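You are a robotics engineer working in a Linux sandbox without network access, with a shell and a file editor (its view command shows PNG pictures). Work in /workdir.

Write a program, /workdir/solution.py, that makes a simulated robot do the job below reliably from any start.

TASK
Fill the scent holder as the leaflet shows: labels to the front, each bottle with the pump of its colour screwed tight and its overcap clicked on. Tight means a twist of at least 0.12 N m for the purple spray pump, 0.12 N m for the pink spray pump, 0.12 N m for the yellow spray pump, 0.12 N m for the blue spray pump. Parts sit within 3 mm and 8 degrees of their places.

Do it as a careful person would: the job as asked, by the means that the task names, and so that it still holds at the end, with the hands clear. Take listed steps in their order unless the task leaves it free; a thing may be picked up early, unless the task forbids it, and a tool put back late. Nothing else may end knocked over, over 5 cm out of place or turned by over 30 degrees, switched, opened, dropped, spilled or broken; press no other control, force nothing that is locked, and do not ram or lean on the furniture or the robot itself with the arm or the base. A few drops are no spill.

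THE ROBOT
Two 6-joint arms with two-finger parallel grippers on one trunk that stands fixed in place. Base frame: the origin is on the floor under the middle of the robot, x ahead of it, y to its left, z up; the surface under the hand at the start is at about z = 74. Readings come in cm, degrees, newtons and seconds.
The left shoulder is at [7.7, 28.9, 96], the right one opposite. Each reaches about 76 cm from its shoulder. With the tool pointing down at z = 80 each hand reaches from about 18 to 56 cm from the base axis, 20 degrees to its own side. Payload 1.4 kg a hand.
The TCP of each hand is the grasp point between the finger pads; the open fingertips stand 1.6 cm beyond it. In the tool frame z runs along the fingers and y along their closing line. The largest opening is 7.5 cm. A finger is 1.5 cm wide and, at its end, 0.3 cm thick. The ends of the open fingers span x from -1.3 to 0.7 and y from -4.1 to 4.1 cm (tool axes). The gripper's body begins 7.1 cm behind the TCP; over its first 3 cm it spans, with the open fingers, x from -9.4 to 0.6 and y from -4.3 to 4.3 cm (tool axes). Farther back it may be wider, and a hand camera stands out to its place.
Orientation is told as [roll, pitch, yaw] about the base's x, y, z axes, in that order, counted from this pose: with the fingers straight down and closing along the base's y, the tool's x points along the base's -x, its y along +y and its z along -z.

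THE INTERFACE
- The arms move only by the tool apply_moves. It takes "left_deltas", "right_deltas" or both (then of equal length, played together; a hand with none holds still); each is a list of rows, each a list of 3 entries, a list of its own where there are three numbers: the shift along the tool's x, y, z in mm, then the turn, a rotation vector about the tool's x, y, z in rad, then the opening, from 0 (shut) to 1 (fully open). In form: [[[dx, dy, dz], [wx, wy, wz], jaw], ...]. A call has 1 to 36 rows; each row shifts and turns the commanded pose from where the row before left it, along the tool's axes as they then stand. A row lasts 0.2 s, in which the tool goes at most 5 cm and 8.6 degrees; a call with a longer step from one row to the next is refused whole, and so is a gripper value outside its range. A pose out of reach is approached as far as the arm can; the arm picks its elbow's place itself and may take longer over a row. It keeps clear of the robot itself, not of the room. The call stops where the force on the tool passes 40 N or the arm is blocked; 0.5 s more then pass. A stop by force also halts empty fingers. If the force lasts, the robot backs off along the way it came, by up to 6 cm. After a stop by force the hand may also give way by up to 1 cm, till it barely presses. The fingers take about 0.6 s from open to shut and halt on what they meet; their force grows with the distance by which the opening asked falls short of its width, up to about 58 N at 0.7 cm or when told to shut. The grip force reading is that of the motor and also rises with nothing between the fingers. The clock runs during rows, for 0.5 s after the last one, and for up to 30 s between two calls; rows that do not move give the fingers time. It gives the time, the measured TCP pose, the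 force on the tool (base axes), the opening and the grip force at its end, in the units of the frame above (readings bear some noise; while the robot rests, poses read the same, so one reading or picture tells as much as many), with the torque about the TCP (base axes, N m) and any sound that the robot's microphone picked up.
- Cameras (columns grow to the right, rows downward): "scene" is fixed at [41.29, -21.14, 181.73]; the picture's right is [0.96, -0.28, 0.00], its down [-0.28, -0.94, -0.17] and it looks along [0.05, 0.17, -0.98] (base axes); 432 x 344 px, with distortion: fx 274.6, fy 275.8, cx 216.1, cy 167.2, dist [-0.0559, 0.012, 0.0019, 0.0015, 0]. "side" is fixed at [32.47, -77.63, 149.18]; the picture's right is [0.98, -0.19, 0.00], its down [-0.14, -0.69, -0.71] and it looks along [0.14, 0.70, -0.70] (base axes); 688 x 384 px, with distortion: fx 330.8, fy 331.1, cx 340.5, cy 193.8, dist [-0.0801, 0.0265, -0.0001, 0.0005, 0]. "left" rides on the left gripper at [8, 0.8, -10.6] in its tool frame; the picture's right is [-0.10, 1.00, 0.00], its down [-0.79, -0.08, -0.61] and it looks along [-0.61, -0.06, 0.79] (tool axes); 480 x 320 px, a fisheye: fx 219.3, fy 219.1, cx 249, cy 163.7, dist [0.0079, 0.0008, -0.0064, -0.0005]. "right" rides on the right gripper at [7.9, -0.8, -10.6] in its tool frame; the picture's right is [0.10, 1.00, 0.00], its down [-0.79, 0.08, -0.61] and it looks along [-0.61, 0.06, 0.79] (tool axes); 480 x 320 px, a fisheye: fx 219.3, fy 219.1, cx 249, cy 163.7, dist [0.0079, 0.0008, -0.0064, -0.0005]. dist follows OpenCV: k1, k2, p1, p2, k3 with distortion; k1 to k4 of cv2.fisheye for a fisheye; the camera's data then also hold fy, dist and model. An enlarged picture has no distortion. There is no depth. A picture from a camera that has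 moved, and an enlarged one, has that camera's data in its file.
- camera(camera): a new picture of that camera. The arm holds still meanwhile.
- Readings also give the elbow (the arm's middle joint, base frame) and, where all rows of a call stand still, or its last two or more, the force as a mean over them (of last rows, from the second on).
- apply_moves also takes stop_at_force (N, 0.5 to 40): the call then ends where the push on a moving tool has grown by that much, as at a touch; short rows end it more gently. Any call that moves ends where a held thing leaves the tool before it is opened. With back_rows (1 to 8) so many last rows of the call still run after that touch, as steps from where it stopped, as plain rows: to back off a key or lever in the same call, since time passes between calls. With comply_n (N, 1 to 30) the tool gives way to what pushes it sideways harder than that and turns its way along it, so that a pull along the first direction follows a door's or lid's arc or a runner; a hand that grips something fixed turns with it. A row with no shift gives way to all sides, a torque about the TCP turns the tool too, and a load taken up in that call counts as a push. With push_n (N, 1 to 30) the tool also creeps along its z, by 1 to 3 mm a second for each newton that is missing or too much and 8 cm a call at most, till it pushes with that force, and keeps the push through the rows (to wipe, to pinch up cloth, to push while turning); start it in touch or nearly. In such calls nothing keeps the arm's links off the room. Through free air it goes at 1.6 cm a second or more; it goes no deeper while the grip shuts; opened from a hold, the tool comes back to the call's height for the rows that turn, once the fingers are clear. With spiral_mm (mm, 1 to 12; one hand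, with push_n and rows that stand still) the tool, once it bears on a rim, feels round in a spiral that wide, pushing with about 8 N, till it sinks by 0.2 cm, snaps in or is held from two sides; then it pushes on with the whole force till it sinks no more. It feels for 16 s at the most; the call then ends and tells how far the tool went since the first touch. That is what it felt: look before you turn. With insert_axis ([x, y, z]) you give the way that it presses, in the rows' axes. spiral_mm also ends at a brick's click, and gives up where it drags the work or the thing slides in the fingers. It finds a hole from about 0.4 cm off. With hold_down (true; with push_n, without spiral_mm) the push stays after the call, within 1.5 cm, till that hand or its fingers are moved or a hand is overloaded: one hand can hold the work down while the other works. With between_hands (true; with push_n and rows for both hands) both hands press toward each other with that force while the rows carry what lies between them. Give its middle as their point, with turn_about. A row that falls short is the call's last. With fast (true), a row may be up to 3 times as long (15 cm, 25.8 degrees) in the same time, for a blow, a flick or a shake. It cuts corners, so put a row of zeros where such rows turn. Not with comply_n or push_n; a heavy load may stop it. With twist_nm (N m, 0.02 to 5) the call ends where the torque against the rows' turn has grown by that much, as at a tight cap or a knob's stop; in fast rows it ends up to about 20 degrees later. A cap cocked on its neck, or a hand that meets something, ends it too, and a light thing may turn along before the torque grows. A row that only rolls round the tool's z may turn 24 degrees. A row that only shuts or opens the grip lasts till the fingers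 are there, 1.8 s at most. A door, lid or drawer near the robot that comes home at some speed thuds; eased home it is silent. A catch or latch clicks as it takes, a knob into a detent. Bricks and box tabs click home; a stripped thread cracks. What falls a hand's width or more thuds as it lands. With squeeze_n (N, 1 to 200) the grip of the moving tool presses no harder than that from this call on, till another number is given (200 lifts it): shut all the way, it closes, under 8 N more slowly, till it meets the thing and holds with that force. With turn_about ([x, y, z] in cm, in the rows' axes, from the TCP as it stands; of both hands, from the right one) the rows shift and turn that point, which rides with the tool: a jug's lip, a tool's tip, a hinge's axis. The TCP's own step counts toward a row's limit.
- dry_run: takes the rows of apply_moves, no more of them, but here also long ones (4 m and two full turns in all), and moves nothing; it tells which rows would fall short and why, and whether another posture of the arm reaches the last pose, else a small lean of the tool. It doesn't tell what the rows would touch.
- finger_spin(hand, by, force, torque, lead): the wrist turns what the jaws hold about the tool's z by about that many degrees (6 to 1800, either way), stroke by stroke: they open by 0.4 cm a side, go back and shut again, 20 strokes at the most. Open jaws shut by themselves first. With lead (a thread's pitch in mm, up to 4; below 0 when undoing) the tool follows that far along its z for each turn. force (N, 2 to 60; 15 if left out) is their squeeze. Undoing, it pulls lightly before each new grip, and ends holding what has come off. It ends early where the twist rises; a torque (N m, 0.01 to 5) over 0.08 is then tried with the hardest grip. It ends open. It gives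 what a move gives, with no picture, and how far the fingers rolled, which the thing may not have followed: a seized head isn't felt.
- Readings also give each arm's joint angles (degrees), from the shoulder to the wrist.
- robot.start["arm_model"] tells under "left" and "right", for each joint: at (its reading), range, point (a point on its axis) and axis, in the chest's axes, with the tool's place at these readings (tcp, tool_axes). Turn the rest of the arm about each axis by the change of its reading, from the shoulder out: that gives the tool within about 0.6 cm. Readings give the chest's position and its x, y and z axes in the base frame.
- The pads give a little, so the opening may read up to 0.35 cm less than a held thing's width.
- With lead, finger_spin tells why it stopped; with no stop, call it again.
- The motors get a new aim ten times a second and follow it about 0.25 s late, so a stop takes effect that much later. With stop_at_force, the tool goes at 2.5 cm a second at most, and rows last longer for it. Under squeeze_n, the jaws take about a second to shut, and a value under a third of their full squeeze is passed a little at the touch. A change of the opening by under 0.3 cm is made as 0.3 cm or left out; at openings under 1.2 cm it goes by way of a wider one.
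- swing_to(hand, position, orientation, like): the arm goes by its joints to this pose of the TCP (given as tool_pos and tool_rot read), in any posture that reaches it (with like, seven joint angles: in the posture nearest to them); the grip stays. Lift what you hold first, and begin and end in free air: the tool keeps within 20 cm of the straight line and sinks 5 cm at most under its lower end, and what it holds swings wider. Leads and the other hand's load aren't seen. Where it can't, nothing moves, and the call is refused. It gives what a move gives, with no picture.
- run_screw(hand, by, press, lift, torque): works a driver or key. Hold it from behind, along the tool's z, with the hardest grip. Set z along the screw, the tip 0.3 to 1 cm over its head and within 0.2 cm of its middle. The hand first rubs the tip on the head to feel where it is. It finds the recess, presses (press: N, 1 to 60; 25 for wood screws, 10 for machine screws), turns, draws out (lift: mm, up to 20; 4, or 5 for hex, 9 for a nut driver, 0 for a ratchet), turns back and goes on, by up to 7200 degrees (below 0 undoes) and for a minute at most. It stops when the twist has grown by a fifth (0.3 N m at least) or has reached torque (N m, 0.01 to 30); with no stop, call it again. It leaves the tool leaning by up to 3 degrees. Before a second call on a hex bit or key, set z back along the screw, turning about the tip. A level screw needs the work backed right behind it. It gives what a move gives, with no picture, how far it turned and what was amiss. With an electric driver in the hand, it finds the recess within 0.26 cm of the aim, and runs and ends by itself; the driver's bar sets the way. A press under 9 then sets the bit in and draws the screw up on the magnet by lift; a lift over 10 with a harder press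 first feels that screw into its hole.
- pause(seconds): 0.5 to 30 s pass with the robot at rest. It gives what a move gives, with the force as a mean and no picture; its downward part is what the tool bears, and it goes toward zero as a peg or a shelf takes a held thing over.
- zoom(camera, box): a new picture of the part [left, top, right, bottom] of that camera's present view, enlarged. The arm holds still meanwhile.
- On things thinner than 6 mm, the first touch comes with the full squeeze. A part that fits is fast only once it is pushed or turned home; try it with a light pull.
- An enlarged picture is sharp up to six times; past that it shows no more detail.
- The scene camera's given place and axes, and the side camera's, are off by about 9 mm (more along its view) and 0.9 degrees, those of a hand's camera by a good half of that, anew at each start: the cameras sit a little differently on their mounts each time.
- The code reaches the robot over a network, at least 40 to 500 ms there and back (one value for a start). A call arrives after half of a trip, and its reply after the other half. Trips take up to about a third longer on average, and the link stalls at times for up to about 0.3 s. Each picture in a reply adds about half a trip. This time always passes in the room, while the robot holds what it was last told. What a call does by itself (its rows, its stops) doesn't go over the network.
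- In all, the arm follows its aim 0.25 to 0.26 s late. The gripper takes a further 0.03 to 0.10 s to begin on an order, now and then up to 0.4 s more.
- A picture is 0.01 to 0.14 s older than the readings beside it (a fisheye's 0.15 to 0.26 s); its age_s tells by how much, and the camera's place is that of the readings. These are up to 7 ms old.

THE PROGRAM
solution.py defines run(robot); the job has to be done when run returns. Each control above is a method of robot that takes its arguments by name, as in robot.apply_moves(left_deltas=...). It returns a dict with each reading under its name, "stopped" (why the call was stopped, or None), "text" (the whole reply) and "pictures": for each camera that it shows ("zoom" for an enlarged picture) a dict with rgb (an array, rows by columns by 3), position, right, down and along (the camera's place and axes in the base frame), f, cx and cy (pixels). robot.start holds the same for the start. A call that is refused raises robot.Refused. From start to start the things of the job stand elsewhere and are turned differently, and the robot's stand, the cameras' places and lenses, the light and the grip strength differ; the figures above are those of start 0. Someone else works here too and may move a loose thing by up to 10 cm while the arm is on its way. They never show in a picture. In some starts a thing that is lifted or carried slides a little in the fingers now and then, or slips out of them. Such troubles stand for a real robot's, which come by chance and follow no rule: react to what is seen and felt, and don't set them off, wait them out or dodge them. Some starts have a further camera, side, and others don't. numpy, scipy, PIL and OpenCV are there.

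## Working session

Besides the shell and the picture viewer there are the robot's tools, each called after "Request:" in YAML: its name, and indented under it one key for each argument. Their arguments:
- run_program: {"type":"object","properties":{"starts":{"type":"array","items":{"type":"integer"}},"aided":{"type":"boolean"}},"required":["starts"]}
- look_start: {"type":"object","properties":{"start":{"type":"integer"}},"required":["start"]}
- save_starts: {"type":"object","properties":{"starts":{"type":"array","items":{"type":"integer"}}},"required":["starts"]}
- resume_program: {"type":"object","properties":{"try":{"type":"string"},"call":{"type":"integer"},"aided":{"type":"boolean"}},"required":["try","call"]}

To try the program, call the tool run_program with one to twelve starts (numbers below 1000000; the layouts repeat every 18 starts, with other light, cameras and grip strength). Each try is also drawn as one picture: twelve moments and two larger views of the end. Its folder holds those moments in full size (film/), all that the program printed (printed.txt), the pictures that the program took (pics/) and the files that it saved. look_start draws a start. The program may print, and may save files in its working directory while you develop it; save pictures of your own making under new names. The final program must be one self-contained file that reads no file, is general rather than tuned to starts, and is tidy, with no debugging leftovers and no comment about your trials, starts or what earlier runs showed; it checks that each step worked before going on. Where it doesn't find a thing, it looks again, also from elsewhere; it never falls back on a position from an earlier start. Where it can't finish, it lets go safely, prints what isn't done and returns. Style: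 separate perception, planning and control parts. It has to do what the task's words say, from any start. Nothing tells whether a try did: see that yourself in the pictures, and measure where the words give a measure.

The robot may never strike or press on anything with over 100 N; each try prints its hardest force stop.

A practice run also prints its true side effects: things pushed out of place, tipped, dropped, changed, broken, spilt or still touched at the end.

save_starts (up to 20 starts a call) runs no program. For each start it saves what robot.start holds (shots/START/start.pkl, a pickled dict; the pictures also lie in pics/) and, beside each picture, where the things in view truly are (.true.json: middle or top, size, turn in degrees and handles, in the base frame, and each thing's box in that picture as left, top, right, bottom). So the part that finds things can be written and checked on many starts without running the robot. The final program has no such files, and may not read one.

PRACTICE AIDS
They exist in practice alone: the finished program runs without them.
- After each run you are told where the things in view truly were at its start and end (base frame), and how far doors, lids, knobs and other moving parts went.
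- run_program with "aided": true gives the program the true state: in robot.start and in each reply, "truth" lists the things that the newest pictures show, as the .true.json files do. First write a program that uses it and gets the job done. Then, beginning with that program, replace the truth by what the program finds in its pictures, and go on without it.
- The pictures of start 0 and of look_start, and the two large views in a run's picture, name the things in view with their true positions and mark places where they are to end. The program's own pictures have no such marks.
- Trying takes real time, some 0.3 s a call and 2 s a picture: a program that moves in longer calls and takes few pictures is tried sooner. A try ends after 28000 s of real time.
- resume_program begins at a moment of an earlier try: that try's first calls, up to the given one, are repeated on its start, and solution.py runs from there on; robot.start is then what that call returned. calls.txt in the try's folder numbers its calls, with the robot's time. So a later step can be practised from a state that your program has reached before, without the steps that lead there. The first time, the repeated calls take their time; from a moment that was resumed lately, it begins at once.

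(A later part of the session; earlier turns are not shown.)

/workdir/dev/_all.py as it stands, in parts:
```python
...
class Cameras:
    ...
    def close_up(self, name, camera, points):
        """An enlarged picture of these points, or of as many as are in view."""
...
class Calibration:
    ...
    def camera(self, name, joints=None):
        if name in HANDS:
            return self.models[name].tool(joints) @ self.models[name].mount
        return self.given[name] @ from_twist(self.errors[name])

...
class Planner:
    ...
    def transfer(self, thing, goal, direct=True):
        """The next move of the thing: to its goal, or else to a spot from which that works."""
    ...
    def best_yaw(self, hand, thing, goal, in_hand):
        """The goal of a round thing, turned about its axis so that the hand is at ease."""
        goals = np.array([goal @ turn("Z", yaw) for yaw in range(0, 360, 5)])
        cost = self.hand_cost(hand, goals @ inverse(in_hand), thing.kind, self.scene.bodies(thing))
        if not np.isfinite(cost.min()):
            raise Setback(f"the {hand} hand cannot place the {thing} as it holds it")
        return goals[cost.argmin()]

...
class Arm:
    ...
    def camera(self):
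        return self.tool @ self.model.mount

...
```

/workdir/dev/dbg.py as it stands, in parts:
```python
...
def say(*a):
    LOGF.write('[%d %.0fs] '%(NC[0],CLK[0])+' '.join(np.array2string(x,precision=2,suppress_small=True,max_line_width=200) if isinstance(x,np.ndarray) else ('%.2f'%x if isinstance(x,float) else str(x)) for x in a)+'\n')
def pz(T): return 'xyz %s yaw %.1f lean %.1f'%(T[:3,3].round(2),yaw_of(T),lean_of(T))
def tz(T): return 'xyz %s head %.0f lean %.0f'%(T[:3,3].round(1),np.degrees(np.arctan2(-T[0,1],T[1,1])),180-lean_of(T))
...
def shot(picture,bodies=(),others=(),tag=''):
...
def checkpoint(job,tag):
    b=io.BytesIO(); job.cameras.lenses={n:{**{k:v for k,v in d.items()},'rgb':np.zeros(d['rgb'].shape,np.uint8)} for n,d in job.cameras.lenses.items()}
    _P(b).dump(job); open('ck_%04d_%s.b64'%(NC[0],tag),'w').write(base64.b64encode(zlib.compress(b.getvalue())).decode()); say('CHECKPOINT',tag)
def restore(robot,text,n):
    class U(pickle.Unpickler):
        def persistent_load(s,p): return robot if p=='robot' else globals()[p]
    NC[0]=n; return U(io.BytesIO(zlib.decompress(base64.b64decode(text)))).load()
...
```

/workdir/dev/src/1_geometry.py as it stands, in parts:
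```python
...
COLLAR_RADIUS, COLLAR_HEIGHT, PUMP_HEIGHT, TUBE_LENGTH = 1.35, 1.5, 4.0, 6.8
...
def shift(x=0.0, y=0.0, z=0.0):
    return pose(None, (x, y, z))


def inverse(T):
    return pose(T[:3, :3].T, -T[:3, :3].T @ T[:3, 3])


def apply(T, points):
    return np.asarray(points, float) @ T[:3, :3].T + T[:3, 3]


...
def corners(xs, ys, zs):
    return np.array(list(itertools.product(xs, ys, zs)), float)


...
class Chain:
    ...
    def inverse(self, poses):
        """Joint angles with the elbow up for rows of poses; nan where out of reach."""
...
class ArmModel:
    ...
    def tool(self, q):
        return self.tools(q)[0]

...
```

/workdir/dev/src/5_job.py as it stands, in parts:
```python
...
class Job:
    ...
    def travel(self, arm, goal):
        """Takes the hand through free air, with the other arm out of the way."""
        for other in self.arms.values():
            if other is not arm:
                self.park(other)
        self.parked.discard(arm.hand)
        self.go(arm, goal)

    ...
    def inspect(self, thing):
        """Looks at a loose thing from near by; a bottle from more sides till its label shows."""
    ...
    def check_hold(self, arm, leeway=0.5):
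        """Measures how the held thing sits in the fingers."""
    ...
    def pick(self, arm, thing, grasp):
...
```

```bash
cd /workdir/dev && cat src/3_planning.py src/4_control.py
```

```text
# ======================================================================================
# Planning
# ======================================================================================

# How each kind is held: its width, the height of the grip on it, the opening on the way
# in, the squeeze (N), and how far the hand rises to be clear.
Hold = namedtuple("Hold", "width height opening squeeze rise")
HOLDS = {"bottle": Hold(2 * BOTTLE_HALF, 5.6, 6.2, 25, 7.0),
         "pump": Hold(2 * COLLAR_RADIUS, 1.2, 4.3, 20, 8.3),
         "cap": Hold(2 * CAP_RADIUS, 1.9, 4.3, 12, 4.5)}
PAD = 0.9
LEANS = np.arange(0, 66, 5)
PARKED = {hand: tool_pose((19, 50 * side, 97), 58 * side, 0) for hand, side in zip(HANDS, (1, -1))}

Transfer = namedtuple("Transfer", "hand grasp goal final")


@lru_cache(64)
def hand_spheres(opening):
    """Rows of x, y, z and radius that cover the hand, with a margin, in the tool frame."""
    finger = [(0.6, 0.2, 1.6, 0.12), (-0.57, 0.2, 1.6, 0.12), (0.6, 0.4, 0.5, 0.3),
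              (-1.4, 0.4, 0.5, 0.3), (0.6, 0.6, -0.6, 0.35), (-2.3, 0.6, -0.6, 0.35),
              (0.2, 0.9, -2.2, 0.8), (-1.8, 0.9, -2.2, 0.8), (-3.5, 0.9, -2.2, 0.8)]
    finger += [(x, 1.1, -4.2, 1.3) for x in (-0.3, -2.6, -4.9)]
    finger += [(x, 1.2, -6.4, 1.7) for x in (-0.6, -4.0, -7.4)]
    spheres = [(x, side * (opening / 2 + y), z, r) for x, y, z, r in finger for side in (1, -1)]
    spheres += [(x, y, -9.0, 2.6) for x in (-0.9, -4.4, -7.9) for y in (-3.2, 0, 3.2)]
    spheres += [(-4.4, 0, z, 5.5) for z in (-13, -17, -21, -25)]
    spheres += [(3.0, 0, -12.5, 1.8), (5.6, 0, -12.0, 1.8), (8.6, 0, -11.4, 3.0)]
    return np.array(spheres)


def load_spheres(kind, in_hand):
    """Spheres that cover a held thing, in the tool frame."""
    rows = {"bottle": [(x, y, z, 0.9) for x, y, z in corners((-1.4, 1.4), (-1.4, 1.4), (0.8, 4, 7))]
            + [(0, 0, 9, 1.2)],
            "pump": [(0, 0, z, 0.4) for z in (-6.5, -4.5, -2.5)] + [(0, 0, 1, 1.4), (0, 0, 3, 1)],
            "cap": [(0, 0, 1, 1.4), (0, 0, 2, 1.4)]}[kind]
    rows = np.array(rows, float)
    return np.c_[apply(in_hand, rows[:, :3]), rows[:, 3]]


def gaps(poses, spheres, bodies, horizon=4.0):
    """The room that each sphere has at each tool pose, up to the horizon."""
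    points = spheres[:, :3] @ poses[:, :3, :3].transpose(0, 2, 1) + poses[:, None, :3, 3]
    radii = np.tile(spheres[:, 3], len(poses))
    points = points.reshape(-1, 3)
    room = np.minimum(points[:, 2] - TABLE - radii, horizon)
    for body in bodies:
        for solid in body.shape:
            if solid.facing is None:
                offsets = points - apply(body.pose, solid.middle)
                near = np.einsum("ij,ij->i", offsets, offsets) < (solid.radius + radii + horizon) ** 2
                gap = solid.gap(apply(inverse(body.pose), points[near])) - radii[near]
                room[near] = np.minimum(room[near], gap)
    return room.reshape(len(poses), -1)


def line(start, end, step=2.0):
    """Poses along the straight way, without the first."""
    spin = Rotation.from_matrix(end[:3, :3] @ start[:3, :3].T).as_rotvec()
    count = int(np.ceil(max(distance(start, end), 25 * np.linalg.norm(spin), 1e-6) / step))
    return np.array([pose(Rotation.from_rotvec(t * spin).as_matrix() @ start[:3, :3],
                          (1 - t) * start[:3, 3] + t * end[:3, 3])
                     for t in np.arange(1, count + 1) / count])


def grasp_pose(kind, heading, lean):
    """The tool's pose in the frame of the thing that it holds."""
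    return tool_pose((0, 0, HOLDS[kind].height), heading, lean) @ shift(z=-PAD)


@lru_cache(None)
def grasp_table(kind):
    """Grasps by [sort, variant]; those of one sort hold the thing in the same way."""
    if kind == "bottle":
        return np.array([[grasp_pose(kind, heading, lean)]
                         for lean in LEANS for heading in range(0, 360, 90)])
    return np.array([[grasp_pose(kind, heading, lean) for heading in range(0, 360, 10)]
                     for lean in LEANS])


class Planner:
    """Chooses hands, grasps, viewpoints and ways that the arms reach and that hit nothing."""

    def __init__(self, scene, models):
        self.scene, self.models = scene, models

    def bearing(self, hand, point):
        x, y = (point - self.models[hand].chain.points[0])[:2]
        return np.degrees(np.arctan2(y, x))

    def strain(self, hand, poses, least=5.0):
        """A cost that grows toward the joints' limits; inf where they are too near."""
        low, high = self.models[hand].chain.limits
        q = self.models[hand].joints(poses)
        room = np.degrees(np.nan_to_num(np.minimum(q - low, high - q), nan=-1.0))
        room[:, 2] = (room[:, 2] - 8) * 0.6
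        cost = (np.clip(1 - room / 25, 0, 1) ** 2).sum(1)
        return np.where(room.min(1) > least, cost, np.inf)

    def hand_cost(self, hand, poses, kind, bodies):
        """The cost of having the open hand at these poses, and of rising from them."""
        hold = HOLDS[kind]
        cost = self.strain(hand, poses)
        some = np.isfinite(cost)
        cost[some] += self.strain(hand, shift(z=hold.rise) @ poses[some]) if some.any() else 0
        for rise in (0, hold.rise / 2):
            some = np.isfinite(cost)
            if some.any():
                room = gaps(shift(z=rise) @ poses[some], hand_spheres(hold.opening), bodies, 1.0)
                crowding = 0.25 * ((1 - room) ** 2).sum(1)
                cost[some] += np.where(room.min(1) > 0, crowding, np.inf)
        return cost + 0.7 * (1 + poses[:, 2, 2])

    def grasp_costs(self, thing, placements):
        """Costs by [placement, hand, sort, variant]."""
        table = grasp_table(thing.kind)
        poses = np.array(placements)[:, None, None] @ table
        bodies = self.scene.bodies(thing)
        return np.stack([self.hand_cost(hand, poses.reshape(-1, 4, 4), thing.kind, bodies)
                         .reshape(poses.shape[:3]) for hand in HANDS], 1)

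    def free_spots(self, thing):
        """Upright poses on the table, with room around, where the thing may be set down."""
        spots = grid((32, 37, 42), np.arange(-24, 25, 6))
        room = [body.shape[0].gap(apply(inverse(body.pose), spots[:, :3, 3] + 1.5 * UP))
                for body in self.scene.bodies(thing)]
        spots = spots[np.min(room, 0) > 6]
        yaws = range(0, 360, 15) if thing.kind == "bottle" else (0,)
        return [spot @ turn("Z", yaw) for spot in spots for yaw in yaws]

    def transfer(self, thing, goal, direct=True):
        """The next move of the thing: to its goal, or else to a spot from which that works."""
        now, end = self.grasp_costs(thing, [thing.pose, goal])
        total = now.min(-1) + end.min(-1)
        target, final = goal, True
        if not direct or total.min() > 5:
            spots = self.free_spots(thing) if thing.kind != "pump" else []
            if spots:
                between = self.grasp_costs(thing, spots).min(-1)
                second = (between + end.min(-1)).min((1, 2))
                ways = now.min(-1) + between + second[:, None, None] + 2
                best = ways.min((1, 2)).argmin()
                if not direct or ways.min() < total.min():
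                    total, target, final = ways[best], spots[best], False
        if not np.isfinite(total.min()):
            raise Setback(f"no hand can bring the {thing} to its place")
        hand, sort = np.unravel_index(total.argmin(), total.shape)
        grasp = grasp_table(thing.kind)[sort, now[hand, sort].argmin()]
        return Transfer(HANDS[hand], grasp, target, final)

    def best_yaw(self, hand, thing, goal, in_hand):
        """The goal of a round thing, turned about its axis so that the hand is at ease."""
        goals = np.array([goal @ turn("Z", yaw) for yaw in range(0, 360, 5)])
        cost = self.hand_cost(hand, goals @ inverse(in_hand), thing.kind, self.scene.bodies(thing))
        if not np.isfinite(cost.min()):
            raise Setback(f"the {hand} hand cannot place the {thing} as it holds it")
        return goals[cost.argmin()]

    def viewpoint(self, hand, points, aside=0, lean=25, range_=24, but=()):
        """A tool pose, near the one asked for, from which the camera sees these points well."""
        target = points.mean(0)
        bearing = self.bearing(hand, target)
        eye = self.models[hand].mount[:3, 3]
        options = corners(aside + np.arange(-60, 61, 15), np.arange(-30, 56, 10),
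                          range_ + np.array([-3, 0, 4, 8, 14]))
        poses = np.array([tool_pose(target, bearing + a, b) @ shift(*-eye - d * np.array([-0.38, 0, 0.92]))
                          for a, b, d in options])
        cost = (self.strain(hand, poses, 8)
                + (abs(options - [aside, lean, range_]) / [45, 35, 14]).sum(1))
        bodies = self.scene.bodies()
        cost[gaps(poses, hand_spheres(FULL_OPENING), bodies).min(1) < 3] = np.inf
        if not np.isfinite(cost.min()):
            raise Setback(f"the {hand} hand has no place to look from")
        for k in cost.argsort()[:40]:
            cost[k] += 4 * hidden(apply(poses[k], eye), points, self.scene.bodies(*but)).mean() - 10
        return poses[cost.argmin()]

    def arc(self, hand, start, end, lift, bow, extra_turn):
        """A way round the shoulder that rises by `lift` and draws in by `bow` on its middle."""
        pivot = self.models[hand].chain.points[0] * [1, 1, 0]
        ends = np.array([start[:3, 3], end[:3, 3]]) - pivot
        polar = np.c_[np.hypot(*ends.T[:2]), np.arctan2(ends[:, 1], ends[:, 0]), ends[:, 2]]
        change = Rotation.from_matrix(end[:3, :3] @ start[:3, :3].T)
        yaw = wrap(2 * np.arctan2(*change.as_quat()[2:]), 2 * np.pi)
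        tip = (Rotation.from_rotvec(-yaw * UP) * change).as_rotvec()
        yaw -= np.sign(yaw) * 2 * np.pi * extra_turn
        length = distance(start, end) + 2 * np.hypot(lift, bow) + 20 * np.hypot(yaw, np.linalg.norm(tip))
        s = np.linspace(0, np.pi, int(length / 2.5) + 3)[1:, None]
        t, bump = (1 - np.cos(s)) / 2, np.sin(s)
        radius, angle, z = (polar[0] + t * (polar[1] - polar[0]) + bump * [-bow, 0, lift]).T
        poses = np.tile(np.eye(4), (len(t), 1, 1))
        poses[:, :3, 3] = pivot + np.c_[radius * np.cos(angle), radius * np.sin(angle), z]
        poses[:, :3, :3] = (Rotation.from_rotvec(t * yaw * UP)
                            * Rotation.from_rotvec(t * tip)).as_matrix() @ start[:3, :3]
        return poses

    def route(self, hand, start, end, spheres, but=()):
        """A way through free air, as low and as straight as keeps well clear of all things."""
        bodies = self.scene.bodies(*but)
        at_ends = gaps(np.array([start, end]), spheres, bodies)
        shapes = sorted(itertools.product((0, 2, 4, 7, 11, 16), (0, 4, 9, 15), (0, 1)),
                        key=lambda shape: shape[0] + 0.7 * shape[1] + 30 * shape[2])
        best, best_lack = None, 2.2
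        for shape in shapes:
            path = self.arc(hand, start, end, *shape)
            if np.isfinite(self.strain(hand, path, 0.5)).all():
                away = [np.linalg.norm(path[:, :3, 3] - T[:3, 3], axis=1)[:, None] for T in (start, end)]
                wanted = np.minimum(3.0, np.minimum(*(room - 0.2 + 0.2 * far
                                                      for room, far in zip(at_ends, away))))
                room = gaps(path, spheres, bodies)
                lack = (wanted - room).max() + 5 * (room < np.minimum(wanted, 0.6) - 0.2).any()
                if lack < 0.1:
                    return path
                if lack < best_lack:
                    best, best_lack = path, lack
        if best is None:
            raise Setback(f"the {hand} hand finds no free way")
        return best


# ======================================================================================
# Control
# ======================================================================================

class Arm:
    """Moves one arm. Each joint is aimed past its goal by as much as friction holds it back."""

    FRICTION = np.radians([0.37, 1.35, 1.2, 0.9, 0.9, 1.0])
    STILL = np.radians(0.06)

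    def __init__(self, robot, hand, model):
        self.robot, self.hand, self.model, self.chain = robot, hand, model, model.chain
        self.note(robot.start)
        self.aim, self.drive, self.aim_known = self.q.copy(), self.q.copy(), False
        self.bias, self.band = np.zeros(6), self.FRICTION.copy()
        self.sense = np.zeros(6)
        self.jaw = FULL_OPENING

    def note(self, reading):
        """Takes over a reply; the tool's place refines the coarser joint readings."""
        self.reading = reading
        q = np.radians(np.array(reading[self.hand + "_joint angles"])[Chain.MOVING])
        place = self.chain.forward(q)[0][0, :3, 3]
        slopes = self.chain.jacobian(q, place)[:3]
        miss = np.array(reading[self.hand + "_tool_pos"]) - place
        self.q = q + slopes.T @ np.linalg.solve(slopes @ slopes.T + 400 * np.eye(3), miss)
        self.width = reading[self.hand + "_gripper_width"]
        self.force = np.array(reading[self.hand + "_wrist_force"])

    @property
    def tool(self):
        return self.model.tool(self.q)

    @property
    def camera(self):
        return self.tool @ self.model.mount

    @property
    def fingers(self):
        return Body(finger_shape(round(self.width, 1)), self.tool)

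    def swing(self, q):
        """Goes to these joint angles by an absolute command, so the aim is known again."""
        T = self.chain.forward(q)[0][0]
        angles = Rotation.from_matrix(T[:3, :3] @ TOOL_DOWN).as_euler("xyz", degrees=True)
        self.note(self.robot.swing_to(hand=self.hand, position=T[:3, 3].tolist(),
                                      orientation=angles.tolist(),
                                      like=np.insert(np.degrees(q), 2, 0).tolist()))
        self.aim, self.aim_known = q.copy(), True
        self.bias[:], self.sense[:] = 0, 0

    def send(self, aims, **options):
        """Plays joint aims as rows of tool steps. Returns why the arm stopped, if it did."""
        low, high = self.chain.limits
        aims = np.clip(aims, low + 0.01, high - 0.01)
        poses = self.chain.forward(np.vstack([self.aim, aims]))[0]
        rows, last = [], poses[0]
        for target in poses[1:]:
            step = to_twist(inverse(last) @ target)
            parts = int(max(np.linalg.norm(step[:3]) / 4.8, np.linalg.norm(step[3:]) / 0.145)) + 1
            spin = Rotation.from_rotvec(-np.outer(np.arange(parts), step[3:] / parts))
            rows += [[move.tolist(), (step[3:] / parts).tolist(), self.jaw / FULL_OPENING]
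                     for move in spin.apply(10 * step[:3] / parts)]
            last = target
        for first in range(0, len(rows), 36):
            self.note(self.robot.apply_moves(**{self.hand + "_deltas": rows[first:first + 36]},
                                             **options))
            if self.reading["stopped"]:
                self.aim, self.aim_known = self.q + self.bias, False
                return self.reading["stopped"]
        self.aim = aims[-1]
        return None

    def follow_joints(self, goals, rest=3, **options):
        """Drives the joints through these angles; at the end they ease off, lest they creep."""
        aims, q, slack = [], self.q, self.aim - self.q
        for goal in goals:
            moving = abs(goal - q) > self.STILL
            sense = np.sign(goal - q)
            slack = np.where(moving, self.bias + sense * self.band, slack)
            self.sense = np.where(moving, sense, self.sense)
            q = np.where(moving, goal, q)
            aims.append(q + slack)
        self.drive = aims[-1]
        eased = q + self.bias + np.clip(slack - self.bias, -0.4 * self.band, 0.4 * self.band)
        stopped = self.send(aims + [self.drive] * rest + [eased], **options)
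        if stopped:
            raise Setback(f"the {self.hand} arm was stopped: {stopped}")

    def follow(self, poses, rest=3, **options):
        goals = self.model.joints(poses)
        if np.isnan(goals).any():
            raise Setback(f"a pose is out of the {self.hand} arm's reach")
        self.follow_joints(goals, rest, **options)

    def learn(self, before, old_sense, driven=True):
        """Joints that have just moved freely show where their friction lets go."""
        moved = (self.q - before) * self.sense > self.STILL
        excess = (self.drive - self.q - self.bias) * self.sense - self.band
        excess = np.where(driven & (moved | (excess > 0)), excess, 0)
        widen = np.clip(self.band + excess / 2 * (old_sense == -self.sense),
                        0.5 * self.FRICTION, 1.7 * self.FRICTION) - self.band
        self.band += widen
        self.bias += (excess - widen) * self.sense

    def move(self, goal, step=2.0, rest=3):
        """Goes straight to a pose through free air."""
        before = self.q
        self.follow(line(self.tool, goal, step), rest)
        self.learn(before, self.sense)

    def miss(self, goal, point):
        """What the tool lacks to the goal: the shift of a point in its frame, and the turn."""
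        tool = self.tool
        return np.r_[apply(goal, point) - apply(tool, point),
                     Rotation.from_matrix(goal[:3, :3] @ tool[:3, :3].T).as_rotvec()]

    def nudge(self, goal, point, scale=np.array([1, 1, 1, 7, 7, 7])):
        """One short step toward a pose, without the joints that would hardly move."""
        miss = scale * self.miss(goal, point)
        slopes = scale[:, None] * self.chain.jacobian(self.q, apply(self.tool, point))
        used = np.ones(6, bool)
        for _ in range(3):
            step = np.linalg.solve((slopes * used).T @ (slopes * used) + 2 * np.eye(6),
                                   (slopes * used).T @ miss)
            used &= abs(step) > np.where(np.sign(step) == self.sense, 1.1, 2.0) * self.STILL
        self.follow_joints([self.q + step * used])
        return used

    def settle(self, goal, point=(0, 0, PAD), within=0.1, tries=8, height=1.0):
        """Corrects until the point is within reach of its goal. Returns what is left."""
        scale = np.array([1, 1, height, 7, 7, 7])
        for attempt in range(tries + 1):
            miss = scale * self.miss(goal, point)
            left = max(np.linalg.norm(miss[:3]), np.linalg.norm(miss[3:]))
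            if left < within or attempt == tries:
                return left
            before, old_sense = self.q, self.sense
            self.learn(before, old_sense, self.nudge(goal, point, scale))

    def height(self, goal, point):
        """How far the point still stands above its goal."""
        return -self.miss(goal, point)[2]

    def sink(self, goal, point, step=0.4, lag=0.7):
        """Goes down to the goal in short steps until it catches. Returns the height left."""
        height = asked = self.height(goal, point)
        while height > 0.1 and height - asked < lag:
            asked = min(asked, height) - step
            self.nudge(shift(z=asked) @ goal, point)
            height = self.height(goal, point)
        return height

    def set_jaw(self, opening, squeeze=None):
        self.jaw = opening
        options = {} if squeeze is None else {"squeeze_n": squeeze}
        self.send([self.aim] * (2 if squeeze is None else 4), **options)
```

```bash
cd /workdir/dev && cat src/5_job.py dbg.py x1.py x2.py build.py
```

```text
# ======================================================================================
# The job
# ======================================================================================

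def outline_box(thing, margin):
    """The corners of a box round the thing."""
    points = apply(thing.pose, np.vstack([solid.points for solid in thing.shape]))
    return corners(*zip(points.min(0) - margin, points.max(0) + margin))


class Job:
    SEARCH = [(0, 0), (0, 0), (0.13, 0), (-0.13, 0), (0, 0.1), (0, -0.1), (0.25, 0), (-0.25, 0),
              (0.13, 0.13), (-0.13, -0.13), (0.13, -0.13), (-0.13, 0.13)]

    def __init__(self, robot):
        self.calibration = Calibration(robot.start)
        self.cameras = Cameras(robot, self.calibration)
        self.scene = Scene()
        self.planner = Planner(self.scene, self.calibration.models)
        self.arms = {hand: Arm(robot, hand, self.calibration.models[hand]) for hand in HANDS}
        self.parked = set()
        self.held = None
        self.in_hand = None

    # ---- moving about

    def travel(self, arm, goal):
        """Takes the hand through free air, with the other arm out of the way."""
        for other in self.arms.values():
            if other is not arm:
                self.park(other)
        self.parked.discard(arm.hand)
        self.go(arm, goal)

    def go(self, arm, goal):
        if not arm.aim_known:
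            arm.swing(arm.q)
        spheres = hand_spheres(round(arm.width, 1))
        if self.held:
            spheres = np.vstack([spheres, load_spheres(self.held.kind, self.in_hand)])
        before = arm.q
        arm.follow(self.planner.route(arm.hand, arm.tool, goal, spheres, [self.held]))
        arm.learn(before, arm.sense)

    def park(self, arm):
        if arm.hand not in self.parked:
            self.go(arm, PARKED[arm.hand])
            self.parked.add(arm.hand)

    # ---- looking

    def look(self, arm, points):
        """A close-up of these points, and the fingers as they stand in it."""
        picture = self.cameras.close_up(arm.hand, arm.camera, points)
        return picture, Body(arm.fingers.shape, arm.model.tool(picture.joints))

    def survey(self):
        for arm in self.arms.values():
            self.park(arm)
        for name in self.calibration.given:
            if self.scene.missing():
                self.scene.survey(self.cameras.overview(name))

    def sight_holder(self, name, picture, others):
        holder = self.scene.holder
        near = around(holder.pose, 4.5, range(-9, 10, 3))
        shape = holder_shape(tuple(self.scene.order or ()))
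        found = search(picture, shape, near, (2, 2, 1.5, 3, 3, 4), others)
        if found.score > 0.3:
            found = fit(picture, Body(shape, found.pose), (2, 2, 2, 4, 4, 4), others, 0.4)
        if found.score > 0.65:
            self.calibration.add(name, picture, found)
            return found.pose
        return None

    def sight_fingers(self, arm):
        for opening in (4.5, FULL_OPENING):
            arm.set_jaw(opening)
            arm.send([arm.aim] * 2)
            shape = finger_shape(round(arm.width, 2), 3)
            picture, fingers = self.look(arm, apply(arm.tool, corners((-2, 2), (-5, 5), (-1, 2))))
            tries = [fit(picture, Body(shape, fingers.pose @ shift(x, y)), [0.6] * 6, (), 0.6,
                         fingers.pose) for x in (-0.5, 0, 0.5) for y in (-0.5, 0, 0.5)]
            found = max(tries, key=lambda result: result.score)
            if found.score > 0.3:
                self.calibration.add(arm.hand, picture, found, of_holder=False)

    def update_calibration(self):
        """Solves anew; what the scene camera found moves with that camera."""
        old = self.calibration.camera("scene")
        self.calibration.solve()
        new = self.calibration.camera("scene")
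        for thing in self.scene.things:
            if thing.pose is not None:
                line_of_sight = new[:3, :3] @ apply(inverse(old), thing.middle)
                seen = new[:3, 3] + line_of_sight * (thing.middle[2] - new[2, 3]) / line_of_sight[2]
                thing.pose = shift(*seen - thing.middle) @ thing.pose
        self.scene.holder.pose = self.calibration.holder

    def calibrate(self):
        """Looks at the holder from many postures to learn where the hands truly are."""
        scene, holder = self.scene, self.scene.holder
        self.calibration.holder = standing(*holder.pose[:2, 3], yaw_of(holder.pose))
        picture = self.cameras.close_up("scene", self.calibration.camera("scene"),
                                        outline_box(holder, 3))
        self.sight_holder("scene", picture, scene.bodies(holder))
        plates = np.zeros((len(POCKETS), len(COLOURS)))
        for arm, side in zip(self.arms.values(), (1, -1)):
            views = [(0, 15, 36, 0), (40, 10, 32, 4), (30, 45, 30, -5), (0, 50, 34, 0),
                     (-35, 35, 28, 5), (-30, 0, 27, 0), (5, 25, 24, -4)]
            for k, (aside, lean, range_, y) in enumerate(views):
                target = apply(holder.pose, corners((-3, 3), side * y + np.arange(-8, 9, 4), [2]))
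                self.travel(arm, self.planner.viewpoint(arm.hand, target, side * aside, lean,
                                                        range_, [holder]))
                if k == 0:
                    self.sight_fingers(arm)
                picture, fingers = self.look(arm, outline_box(holder, 3 if k < 2 else 1))
                others = [*scene.bodies(holder), fingers]
                seen = self.sight_holder(arm.hand, picture, others)
                if seen is not None:
                    plates += read_plates(picture, seen, others)
                    order = [COLOURS[k] for k in plates.argmax(1)]
                    if len(set(order)) == len(order) and plates.max(1).min() > 0.5:
                        scene.order = order
                if k in (0, 2, len(views) - 1):
                    self.update_calibration()

    def locate(self, arm, thing, leeway=2.0):
        """Finds a thing near where it is thought to be, from where the hand is now."""
        picture, fingers = self.look(arm, outline_box(thing, 0.7 * leeway + 0.3))
        others = [*self.scene.bodies(thing), fingers]
        yaws = range(-45, 45, 9) if thing.kind == "bottle" and leeway > 1 else (0,)
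        found = search(picture, thing.shape, around(thing.pose, leeway, yaws), Scene.NEAR_BY, others)
        if found.score < 0.5:
            raise Setback(f"the {thing} is not where it was")
        thing.pose = found.pose
        if thing.kind == "bottle":
            thing.note_label(picture, others)

    def inspect(self, thing):
        """Looks at a loose thing from near by; a bottle from more sides till its label shows."""
        arm = self.arms["left" if thing.middle[1] > 0 else "right"]
        for aside in (0, 45, -45):
            self.travel(arm, self.planner.viewpoint(arm.hand, outline_box(thing, -0.7), aside,
                                                    but=[thing]))
            self.locate(arm, thing)
            if thing.kind != "bottle" or thing.label_known:
                break

    def check_hold(self, arm, leeway=0.5):
        """Measures how the held thing sits in the fingers."""
        thing = self.held
        if abs(arm.width - HOLDS[thing.kind].width + 0.15) > 0.45:
            raise Setback(f"the {thing} is not in the fingers")
        thing.pose = arm.tool @ self.in_hand
        picture, fingers = self.look(arm, outline_box(thing, 0.5))
        shape = squeezed(thing.shape, self.in_hand[1, :3],
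                         min(1, (arm.width + 0.03) / HOLDS[thing.kind].width))
        found = fit(picture, Body(shape, fingers.pose @ self.in_hand),
                    (leeway, 0.15, leeway, 1, 8 * leeway, 1), [fingers], leeway, fingers.pose)
        if found.score < 0.4:
            raise Setback(f"the {thing} does not sit in the fingers as it should")
        self.in_hand = inverse(fingers.pose) @ found.pose

    # ---- handling

    def pick(self, arm, thing, grasp):
        hold = HOLDS[thing.kind]
        arm.jaw = hold.opening
        self.travel(arm, shift(z=hold.rise) @ thing.pose @ grasp)
        arm.move(shift(z=0.45 * hold.rise) @ thing.pose @ grasp)
        self.locate(arm, thing, 1.0)
        arm.settle(shift(z=0.45 * hold.rise) @ thing.pose @ grasp, within=0.25, height=0.3)
        arm.move(shift(z=0.4) @ thing.pose @ grasp, 1.0)
        arm.settle(thing.pose @ grasp, within=0.12)
        self.locate(arm, thing, 0.6)
        arm.settle(thing.pose @ grasp, within=0.15)
        arm.set_jaw(0, hold.squeeze)
        self.held, self.in_hand = thing, inverse(thing.pose @ grasp) @ thing.pose
        self.check_hold(arm)
        arm.move(shift(z=hold.rise) @ arm.tool, 1.0)
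        self.check_hold(arm)

    def release(self, arm):
        thing, hold = self.held, HOLDS[self.held.kind]
        thing.pose = arm.tool @ self.in_hand
        arm.set_jaw(hold.opening)
        self.held = None
        arm.move(shift(z=hold.rise) @ arm.tool, 1.5)

    def sight_pocket(self, arm, thing):
        """The bottle's goal as the hand's camera sees the holder from here."""
        holder, goal = self.scene.holder, self.scene.goal(thing)
        thing.pose = arm.tool @ self.in_hand
        picture, fingers = self.look(arm, apply(goal, corners((-9, 9), (-4, 4), (0, 3))))
        others = [*self.scene.bodies(holder), fingers]
        found = fit(picture, Body(holder_shape(tuple(self.scene.order)), holder.pose),
                    (0.6, 0.6, 0.5, 0.7, 0.7, 1.5), others, 0.7, shift(*goal[:3, 3]))
        if found.score < 0.4:
            raise Setback("the holder is not where it was")
        return found.pose @ inverse(holder.pose) @ goal

    def feed(self, arm, goal, point, start):
        """Lowers the held thing to a goal; where it catches, it is lifted and tried again."""
        tool, point = goal @ inverse(self.in_hand), apply(self.in_hand, point)
        along = arm.camera[:2, 2] / np.linalg.norm(arm.camera[:2, 2])
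        for ahead, aside in self.SEARCH:
            target = shift(*ahead * along + aside * along[::-1] * [-1, 1]) @ tool
            arm.settle(shift(z=start) @ target, point, 0.07, height=0.4)
            height = arm.sink(target, point)
            say('feed', ahead, aside, arm.miss(tool, point)[:3], arm.force)
            if height < 0.3:
                return
            start = min(start, height + 0.4)
        raise Setback(f"the {self.held} does not go in")

    def seat(self, arm, thing):
        """Lowers the held bottle into its pocket."""
        depth = HOLDER_HEIGHT - POCKET_FLOOR
        goal = self.scene.goal(thing)
        self.travel(arm, shift(z=depth + 4) @ goal @ inverse(self.in_hand))
        arm.move(shift(z=depth + 1.5) @ goal @ inverse(self.in_hand))
        self.check_hold(arm)
        goal = self.sight_pocket(arm, thing)
        arm.settle(shift(z=depth + 0.8) @ goal @ inverse(self.in_hand), self.in_hand[:3, 3], 0.2,
                   height=0.4)
        self.feed(arm, goal, (0, 0, 0), depth - 0.15)
        self.release(arm)

    def set_down(self, arm, spot):
        """Stands the held thing on the table."""
        tool, foot = spot @ inverse(self.in_hand), self.in_hand[:3, 3]
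        self.travel(arm, shift(z=4) @ tool)
        self.check_hold(arm)
        tool = spot @ inverse(self.in_hand)
        arm.settle(shift(z=1) @ tool, foot, 0.2, height=0.5)
        arm.sink(shift(z=-1) @ tool, foot, lag=0.5)
        self.release(arm)
import pickle, io, time, os, base64, zlib, traceback
LOGF=open('log.txt','w',buffering=1); NC=[0]; NP=[0]; RAW=[]; CLK=[0]; T0=time.time()
def say(*a):
    LOGF.write('[%d %.0fs] '%(NC[0],CLK[0])+' '.join(np.array2string(x,precision=2,suppress_small=True,max_line_width=200) if isinstance(x,np.ndarray) else ('%.2f'%x if isinstance(x,float) else str(x)) for x in a)+'\n')
def pz(T): return 'xyz %s yaw %.1f lean %.1f'%(T[:3,3].round(2),yaw_of(T),lean_of(T))
def tz(T): return 'xyz %s head %.0f lean %.0f'%(T[:3,3].round(1),np.degrees(np.arctan2(-T[0,1],T[1,1])),180-lean_of(T))
class Spy:
    def __init__(s,r): s.r=r; s.start=r.start; s.Refused=r.Refused; s.last=None
    def __getattr__(s,n):
        f=getattr(s.r,n)
        def g(**k):
            r=f(**k); NC[0]+=1; CLK[0]=r.get('clock',CLK[0]); s.last=r
            if r.get('stopped'): say('STOP',r['stopped'])
            for l in r['text'].split('\n'):
                if any(w in l.lower() for w in ('sound','click','thud','crack','heard','short','slid','left the')): say('TEXT',l[:300])
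            RAW.append((NC[0],n,k,{a:b for a,b in r.items() if a!='pictures'}))
            return r
        return g
def shot(picture,bodies=(),others=(),tag=''):
    im=np.clip(picture.rgb[...,::-1]*230,0,255).astype(np.uint8).copy()
    for b in bodies:
        for e in visible_edges(picture,b,[o for o in others if o is not b]):
            off,q=find_edge(picture,e,3)
            for x,f,s in zip(e.pixels,off,q):
                ok=s>.3 and abs(f)<1.8
                cv2.circle(im,tuple(int(round(v)) for v in x),1,(0,255,0) if ok else (0,0,255),-1)
    if picture.joints is not None: im=im[::-1,::-1].copy()
    cv2.putText(im,'%d %s'%(NC[0],tag),(3,14),0,0.5,(0,255,255),1); NP[0]+=1
    cv2.imwrite('o%04d_%03d.jpg'%(NC[0],NP[0]),im)
DEPTH=[0]
def _wrap_fit(f,name):
    def g(picture,*a,**k):
        DEPTH[0]+=1
        try: r=f(picture,*a,**k)
        finally: DEPTH[0]-=1
        if DEPTH[0]==0:
            keep_case(name,picture,a,k,r)
            shape=a[0].shape if name=='fit' else a[0]; others=a[2 if name=='fit' else 3] if len(a)>(2 if name=='fit' else 3) else k.get('others',())
            if shape[0].paint!='dark' and picture.rgb.shape[0]<700:
                shot(picture,[Body(shape,r.pose)] if r.pose is not None else [],others,'%s %s %.2f'%(name,shape[0].paint,r.score))
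            if shape[0].paint!='dark': say('   ',name,shape[0].paint,float(r.score),pz(r.pose) if r.pose is not None else None)
        return r
    return g
fit=_wrap_fit(fit,'fit'); search=_wrap_fit(search,'search')
_settle=Arm.settle
def _s(self,goal,*a,**k):
    n=NC[0]; p=a[0] if a else k.get('point',(0,0,PAD)); m=self.miss(goal,p); r=_settle(self,goal,*a,**k); say('    settle',m[:3],'->',self.miss(goal,p)[:3],float(r),'in',NC[0]-n); return r
Arm.settle=_s
STATES=[]
_send=Arm.send
def _sd(self,aims,**k):
    r=_send(self,aims,**k); STATES.append((NC[0],self.hand,self.q,self.aim.copy(),self.aim_known,self.force,np.array(self.reading[self.hand+'_ft_torque']),self.chain.jacobian(self.q,self.chain.forward(self.q)[0][0,:3,3]))); return r
Arm.send=_sd
def _trace(cls,names):
    for n in names:
        def mk(f,n):
            def g(self,*a,**k):
                say(n,*[tz(x) if isinstance(x,np.ndarray) and x.shape==(4,4) else getattr(x,'hand',x) for x in a if not isinstance(x,(list,Picture))]); return f(self,*a,**k)
            return g
        if hasattr(cls,n): setattr(cls,n,mk(getattr(cls,n),n))
_trace(Job,'survey calibrate inspect pick release go seat set_down insert screw click recover'.split())
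class _P(pickle.Pickler):
    def persistent_id(s,o):
        if isinstance(o,Spy): return 'robot'
        if isinstance(o,type) and globals().get(o.__name__) is o and o.__module__==Job.__module__: return o.__name__
CASES=[]; NZ=[0]
_zoom=Cameras.zoom
def _z(self,name,low,high):
    p=_zoom(self,name,low,high); p.src=(NZ[0],name,self.gains[name]); NZ[0]+=1; return p
Cameras.zoom=_z
def _key(b): return b
def keep_case(name,picture,a,k,r):
    if hasattr(picture,'src'):
        b=io.BytesIO(); _P(b).dump(dict(n=NC[0],name=name,src=picture.src,focal=picture.focal,centre=picture.centre,camera=picture.camera,joints=picture.joints,a=a,k=k,r=r)); CASES.append(zlib.compress(b.getvalue()))
def checkpoint(job,tag):
    b=io.BytesIO(); job.cameras.lenses={n:{**{k:v for k,v in d.items()},'rgb':np.zeros(d['rgb'].shape,np.uint8)} for n,d in job.cameras.lenses.items()}
    _P(b).dump(job); open('ck_%04d_%s.b64'%(NC[0],tag),'w').write(base64.b64encode(zlib.compress(b.getvalue())).decode()); say('CHECKPOINT',tag)
def restore(robot,text,n):
    class U(pickle.Unpickler):
        def persistent_load(s,p): return robot if p=='robot' else globals()[p]
    NC[0]=n; return U(io.BytesIO(zlib.decompress(base64.b64decode(text)))).load()
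def guarded(main):
    def run(robot):
        try: main(Spy(robot))
        except Exception: say(traceback.format_exc()); print(traceback.format_exc()[-400:])
        say('END real %.0f s'%(time.time()-T0)); pickle.dump(RAW,open('raw.pkl','wb')); pickle.dump(STATES,open('states.pkl','wb')); pickle.dump((NZ[0],CASES),open('cases.pkl','wb'))
    return run
def bottle(job,b):
    sc=job.scene
    for k in range(4):
        job.inspect(b); plan=job.planner.transfer(b,sc.goal(b),b.label_known); arm=job.arms[plan.hand]; say(b,b.label_odds,plan.hand,plan.final,tz(plan.grasp),pz(plan.goal))
        job.pick(arm,b,plan.grasp)
        if plan.final:
            job.seat(arm,b); b.pose=sc.goal(b); job.locate(arm,b,0.6); say('SEATED',to_twist(inverse(sc.goal(b))@b.pose)*[1,1,1,57,57,57]); b.pose=sc.goal(b); return
        job.set_down(arm,plan.goal)
@guarded
def run(robot):
    job=Job(robot)
    for arm in job.arms.values():
        arm.swing(arm.model.joints(PARKED[arm.hand])[0]); job.parked.add(arm.hand)
    job.survey(); job.calibrate(); sc=job.scene
    for h in HANDS: e=job.calibration.models[h].errors; say(h,np.degrees(e[:9]),e[9:15],np.degrees(e[15:]))
    for t in sc.things: say(t,pz(t.pose) if t.pose is not None else None)
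    checkpoint(job,'cal')
    for c in sc.order: bottle(job,sc.bottles[c]); checkpoint(job,c)
def bottle(job,b):
    sc=job.scene
    for k in range(4):
        job.inspect(b); plan=job.planner.transfer(b,sc.goal(b),b.label_known); arm=job.arms[plan.hand]; say(b,b.label_odds,plan.hand,plan.final,tz(plan.grasp),pz(plan.goal))
        job.pick(arm,b,plan.grasp)
        if plan.final:
            job.seat(arm,b); b.pose=sc.goal(b); job.locate(arm,b,0.6); say('SEATED',to_twist(inverse(sc.goal(b))@b.pose)*[1,1,1,57,57,57]); b.pose=sc.goal(b); return
        job.set_down(arm,plan.goal)
@guarded
def run(robot):
    job=restore(robot,*CK); sc=job.scene
    for c in sc.order: bottle(job,sc.bottles[c]); checkpoint(job,c)
import glob,sys,subprocess
src=''.join(open(f).read() for f in sorted(glob.glob('/workdir/dev/src/[1-9]_*.py')))
for extra in sys.argv[1:]:
    if ':' in extra:
        r,t=extra.split(':'); f=sorted(glob.glob(f'/workdir/runs/{r}*/ck_*{t}*.b64'))[0]; n=int(f.split('ck_')[1][:4]); print(f.split('/')[-2],n)
        src+='\nCK=(%r,%d)\n'%(open(f).read(),n)
    else: src+='\n\n'+open('/workdir/dev/'+extra).read()
open('/workdir/solution.py','w').write(src)
subprocess.run('cd /workdir && python3 -c "import solution"',shell=True)
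```

```bash
cd /workdir && ls && ls runs | tail -8 && ls runs/021_start1 | head -20 && ls runs/021_start1/pics | wc -l && cat dev/lib.py dev/bundle.py dev/ov.sh dev/mont.py
```

```text
dev
log.txt
pics
runs
shots
solution.py
start0
017_start7
018_start7
019_start7
020_start0
020_start1
020_start7
021_start1
021_start7
calls.txt
cases.pkl
ck_0055_cal.b64
ck_0127_purple.b64
ck_0179_pink.b64
ck_0228_yellow.b64
ck_0275_blue.b64
film
film.png
log.txt
o0012_001.jpg
o0012_002.jpg
o0021_003.jpg
o0021_004.jpg
o0023_005.jpg
o0023_006.jpg
o0025_007.jpg
o0025_008.jpg
o0027_009.jpg
o0027_010.jpg
130
import glob,sys,types
def load(upto=9):
    m=types.ModuleType('sol'); sys.modules['sol']=m
    src=''.join(open(f).read() for f in sorted(glob.glob('/workdir/dev/src/[1-%d]_*.py'%upto)))
    open('/workdir/dev/_all.py','w').write(src)
    exec(compile(src,'/workdir/dev/_all.py','exec'),m.__dict__); return m
def overlay(S,pic,bodies,others=(),flip=False,scale=1):
    import cv2,numpy as np
    im=np.clip(pic.rgb[...,::-1]*255,0,255).astype(np.uint8).copy()
    for b in bodies:
        for e in S.visible_edges(pic,b,[o for o in others if o is not b]):
            off,q=S.find_edge(pic,e,3)
            for x,f,s in zip(e.pixels,off,q):
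                ok=s>.3 and abs(f)<1.8
                cv2.circle(im,tuple(int(round(v)) for v in x),0 if ok else 1,(0,255,0) if ok else (0,0,255),-1)
    return im[::-1,::-1] if flip else im

def unpickle(S,data):
    import pickle,io,zlib
    class U(pickle.Unpickler):
        def persistent_load(s,p): return None if p=='robot' else getattr(S,p)
    return U(io.BytesIO(zlib.decompress(data))).load()
def cases(S,run):
    import pickle,cv2
    d=glob.glob('/workdir/runs/'+run+'*')[0]; nz,C=pickle.load(open(d+'/cases.pkl','rb'))
    Z=sorted(glob.glob(d+'/pics/*_zoom.png'),key=lambda f:int(f.split('/')[-1].split('_')[0]))[-nz:]
    for c in C:
        c=unpickle(S,c); c['pic']=lambda c=c:S.Picture(cv2.imread(Z[c['src'][0]])[...,::-1]*c['src'][2],c['focal'],c['centre'],c['camera'],c['joints'])
        c['shape']=c['a'][0].shape if c['name']=='fit' else c['a'][0]; yield c
from lib import *; S=load(); globals().update({k:v for k,v in S.__dict__.items() if not k.startswith('__')})
from mont import mont
np.set_printoptions(precision=3,suppress=True,linewidth=170)
def hulldist(pix,seen):
    h=pix[cv2.convexHull(np.float32(pix),returnPoints=False).ravel()]; d=np.roll(h,-1,0)-h; L=np.linalg.norm(d,axis=1); h,d,L=h[L>1e-3],d[L>1e-3],L[L>1e-3]
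    n=d[:,::-1]*[1,-1]/L[:,None]; n*=np.sign(((h-h.mean(0))*n).sum())
    return (seen@n.T-(h*n).sum(1)).max(1)
def bundle(views,build,g,free,spread=(.5,.5,.5,1,1,1),reaches=(6,4,3,3)):
    """views: dict(p=picture,T=frame pose,o=others); build(g,v)->[Body in frame]"""
    sp=np.r_[spread[:3],np.radians(spread[3:])]; X=np.zeros((len(views),6)); g=dict(g)
    for reach in reaches:
        obs=[]
        for v,x in zip(views,X):
            T=v['T']@from_twist(x); B=[Body(b.shape,T@b.pose) for b in build(g,v)]; o=[]
            for bi,b in enumerate(B):
                for si,s in enumerate(b.shape):
                    if s.paint is None: continue
                    mute=[t if t is s else t for t in b.shape]
                    for e in visible_edges(v['p'],Body(b.shape,b.pose),[*v['o'],*[c for c in B if c is not b]]):
                        if e.paint==s.paint and abs(hulldist(v['p'].pixels(apply(b.pose,s.points)),e.pixels)).max()<0.05:
                            off,q=find_edge(v['p'],e,reach); k=q>0.3
                            if k.any(): o.append((bi,si,(e.pixels+e.normals*off[:,None])[k],q[k]))
            obs.append(o)
        def res(B,v,x,o):
            T=v['T']@from_twist(x)
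            return np.hstack([hulldist(v['p'].pixels(apply(T@B[bi].pose,B[bi].shape[si].points)),seen) for bi,si,seen,q in o])
        for it in range(3):
            n=len(free); H=np.zeros((n+X.size,)*2); b=np.zeros(len(H)); rms=[]
            for i,(v,x,o) in enumerate(zip(views,X,obs)):
                B=build(g,v); r=res(B,v,x,o); q=np.hstack([a[3] for a in o]); w=q/(1+(r/max(.7,reach/3-it*.3))**2)**2
                J=np.array([(res(build({**g,f:g[f]+.01},v),v,x,o)-r)/.01 for f in free]+[(res(build(g,v) if k==0 else B,v,x+np.eye(6)[k]*1e-3,o)-r)/1e-3 for k in range(6)]).T
                build(g,v); idx=np.r_[np.arange(n),n+6*i+np.arange(6)]; H[np.ix_(idx,idx)]+=J.T@(J*w[:,None])/4; b[idx]-=J.T@(w*r)/4
                H[idx[n:],idx[n:]]+=sp**-2; b[idx[n:]]-=x/sp**2; rms.append(np.median(abs(r)))
            H[np.arange(n),np.arange(n)]+=10; d=np.linalg.solve(H,b)
            for f,s in zip(free,d): g[f]+=s
            X+=d[n:].reshape(-1,6)
        print(np.array(rms))
    sd=np.sqrt(np.diag(np.linalg.inv(H)))
    print(' '.join('%s=%.3f(%.3f)'%(f,g[f],s) for f,s in zip(free,sd)))
    for v,x in zip(views,X): T=v['T']@from_twist(x); v['B']=[Body(b.shape,T@b.pose) for b in build(g,v)]; v['x']=x
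    return g
def show(views,cols=5,scale=0.7): mont([overlay(S,v['p'],v['B'],[*v['o'],*v['B']],1) for v in views],cols,scale)
#!/bin/bash
# ov.sh dir from to [cols scale]
cd /workdir/runs/$1*; python3 /workdir/dev/mont.py ${4:-5} ${5:-0.7} $(ls o*.jpg | awk -v a=$2 -v b=$3 '{n=substr($0,2,4)+0; if(n>=a&&n<=b)print}' | head -${6:-20})
import sys, cv2, numpy as np
def mont(files, cols, scale=1.0, out='/workdir/dev/m.png', label=True):
    ims=[]
    for f in files:
        im = cv2.imread(f) if isinstance(f,str) else f
        if scale!=1: im=cv2.resize(im,None,fx=scale,fy=scale,interpolation=cv2.INTER_CUBIC if scale>1 else cv2.INTER_AREA)
        im=im.copy()
        if False and isinstance(f,str): cv2.putText(im,'/'.join(f.split('/')[-3:]).replace('/pics',''),(3,12),0,0.4,(0,255,255),1)
        ims.append(im)
    h=max(i.shape[0] for i in ims); w=max(i.shape[1] for i in ims)
    cols=min(cols,len(ims)); rows=(len(ims)+cols-1)//cols
    M=np.zeros((rows*h,cols*w,3),np.uint8)
    for k,i in enumerate(ims):
        M[(k//cols)*h:(k//cols)*h+i.shape[0],(k%cols)*w:(k%cols)*w+i.shape[1]]=i
    cv2.imwrite(out,M)
if __name__=='__main__':
    mont(sys.argv[3:],int(sys.argv[1]),float(sys.argv[2]))
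```

View /workdir/start0/pics/000_side.png

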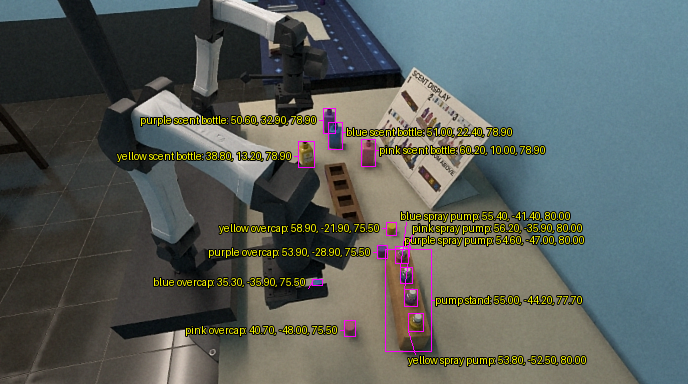

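```bash
cd /workdir/dev && cat > x4.py <<'EOF'
@guarded
def run(robot):
    job=restore(robot,*CK); sc=job.scene
    for t in sc.things: say(t,pz(t.pose) if t.pose is not None else None)
    p=sc.pumps[sc.order[0]]
    job.inspect(p); plan=job.planner.transfer(p,sc.goal(p)); arm=job.arms[plan.hand]; say(p,plan.hand,plan.final,tz(plan.grasp),pz(plan.goal))
    job.pick(arm,p,plan.grasp); say('width',arm.width, pz(inverse(plan.grasp)), pz(job.in_hand))
    checkpoint(job,'picked')
    robot.camera(camera='right')
    T=arm.tool@job.in_hand
    for name in job.cameras.lenses:
        if name!='left':
            pic=job.cameras.close_up(name,arm.camera if name=='right' else job.calibration.camera(name),apply(T,corners((-2,2),(-2,2),(-8,5)))); shot(pic,tag=name)
    goal=job.planner.best_yaw(arm.hand,p,sc.goal(p),job.in_hand)
    job.travel(arm,shift(z=TUBE_LENGTH+1.3+2)@goal@inverse(job.in_hand)); job.check_hold(arm)
    T=arm.tool@job.in_hand
    for name in job.cameras.lenses:
        if name!='left':
            pic=job.cameras.close_up(name,arm.camera if name=='right' else job.calibration.camera(name),apply(T,corners((-2,2),(-2,2),(-12,5)))); shot(pic,tag=name)
    checkpoint(job,'above')
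EOF
python3 build.py dbg.py x4.py 021_start1:blue
```

```text
021_start1 275
```

Request:
resume_program:
  try: "021_start1"
  call: 275

```text
start 1: the program ran to its end; ended at 559 s after 2 calls; force stops 0; side effects: none; picture: runs/022_start1/film.png
truly, at the start (base frame, cm): purple scent bottle middle [66.8, 29.3, 78.9], turned -93.0 degrees; pink scent bottle middle [40.2, 13.3, 78.9], turned -84.0 degrees; yellow scent bottle middle [40.2, 26.4, 78.9], turned -107.0 degrees; blue scent bottle middle [47.2, 16.7, 78.9], turned -72.0 degrees; purple spray pump middle [57.4, -42.5, 80.0], turned -71.0 degrees; purple overcap middle [39.3, -38.2, 75.5], turned -68.0 degrees; pink spray pump middle [53.8, -31.9, 80.0], turned -71.0 degrees; pink overcap middle [34.2, -41.7, 75.5], turned -66.0 degrees; yellow spray pump middle [59.2, -47.8, 80.0], turned -71.0 degrees; yellow overcap middle [43.5, -31.0, 75.5], turned 150.0 degrees; blue spray pump middle [55.6, -37.2, 80.0], turned -71.0 degrees; blue overcap middle [41.7, -44.2, 75.5], turned -90.0 degrees; pump stand middle [56.5, -39.8, 77.7], turned -71.0 degrees
truly, at the end (base frame, cm): purple scent bottle middle [47.9, 4.8, 79.7], turned -90.0 degrees; pink scent bottle middle [48.1, -2.3, 79.7], turned -90.0 degrees; yellow scent bottle middle [48.1, -9.6, 79.7], turned -90.0 degrees; blue scent bottle middle [47.9, -16.7, 79.7], turned -89.0 degrees; purple spray pump middle [57.4, -42.5, 80.0], turned -71.0 degrees; purple overcap middle [39.3, -38.2, 75.5], turned -68.0 degrees; pink spray pump middle [53.8, -31.9, 80.0], turned -71.0 degrees; pink overcap middle [34.2, -41.7, 75.5], turned -66.0 degrees; yellow spray pump middle [59.2, -47.8, 80.0], turned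 -71.0 degrees; yellow overcap middle [43.5, -31.0, 75.5], turned 150.0 degrees; blue spray pump middle [55.6, -37.2, 80.0], turned -71.0 degrees; blue overcap middle [41.7, -44.2, 75.5], turned -90.0 degrees; pump stand middle [56.5, -39.8, 77.7], turned -71.0 degrees; leaflet middle [80.4, -14.6, 87.3], turned -94.0 degrees
, line 1642, in run
    job.inspect(p); plan=job.planner.transfer(p,sc.goal(p)); arm=job.arms[plan.hand]; say(p,plan.hand,plan.final,tz(plan.grasp),pz(plan.goal))
                         ~~~~~~~~~~~~~~~~~~~~^^^^^^^^^^^^^^
  File "solution.py", line 1074, in transfer
    raise Setback(f"no hand can bring the {thing} to its place")
<run_path>.Setback: no hand can bring the purple pump to its place
```

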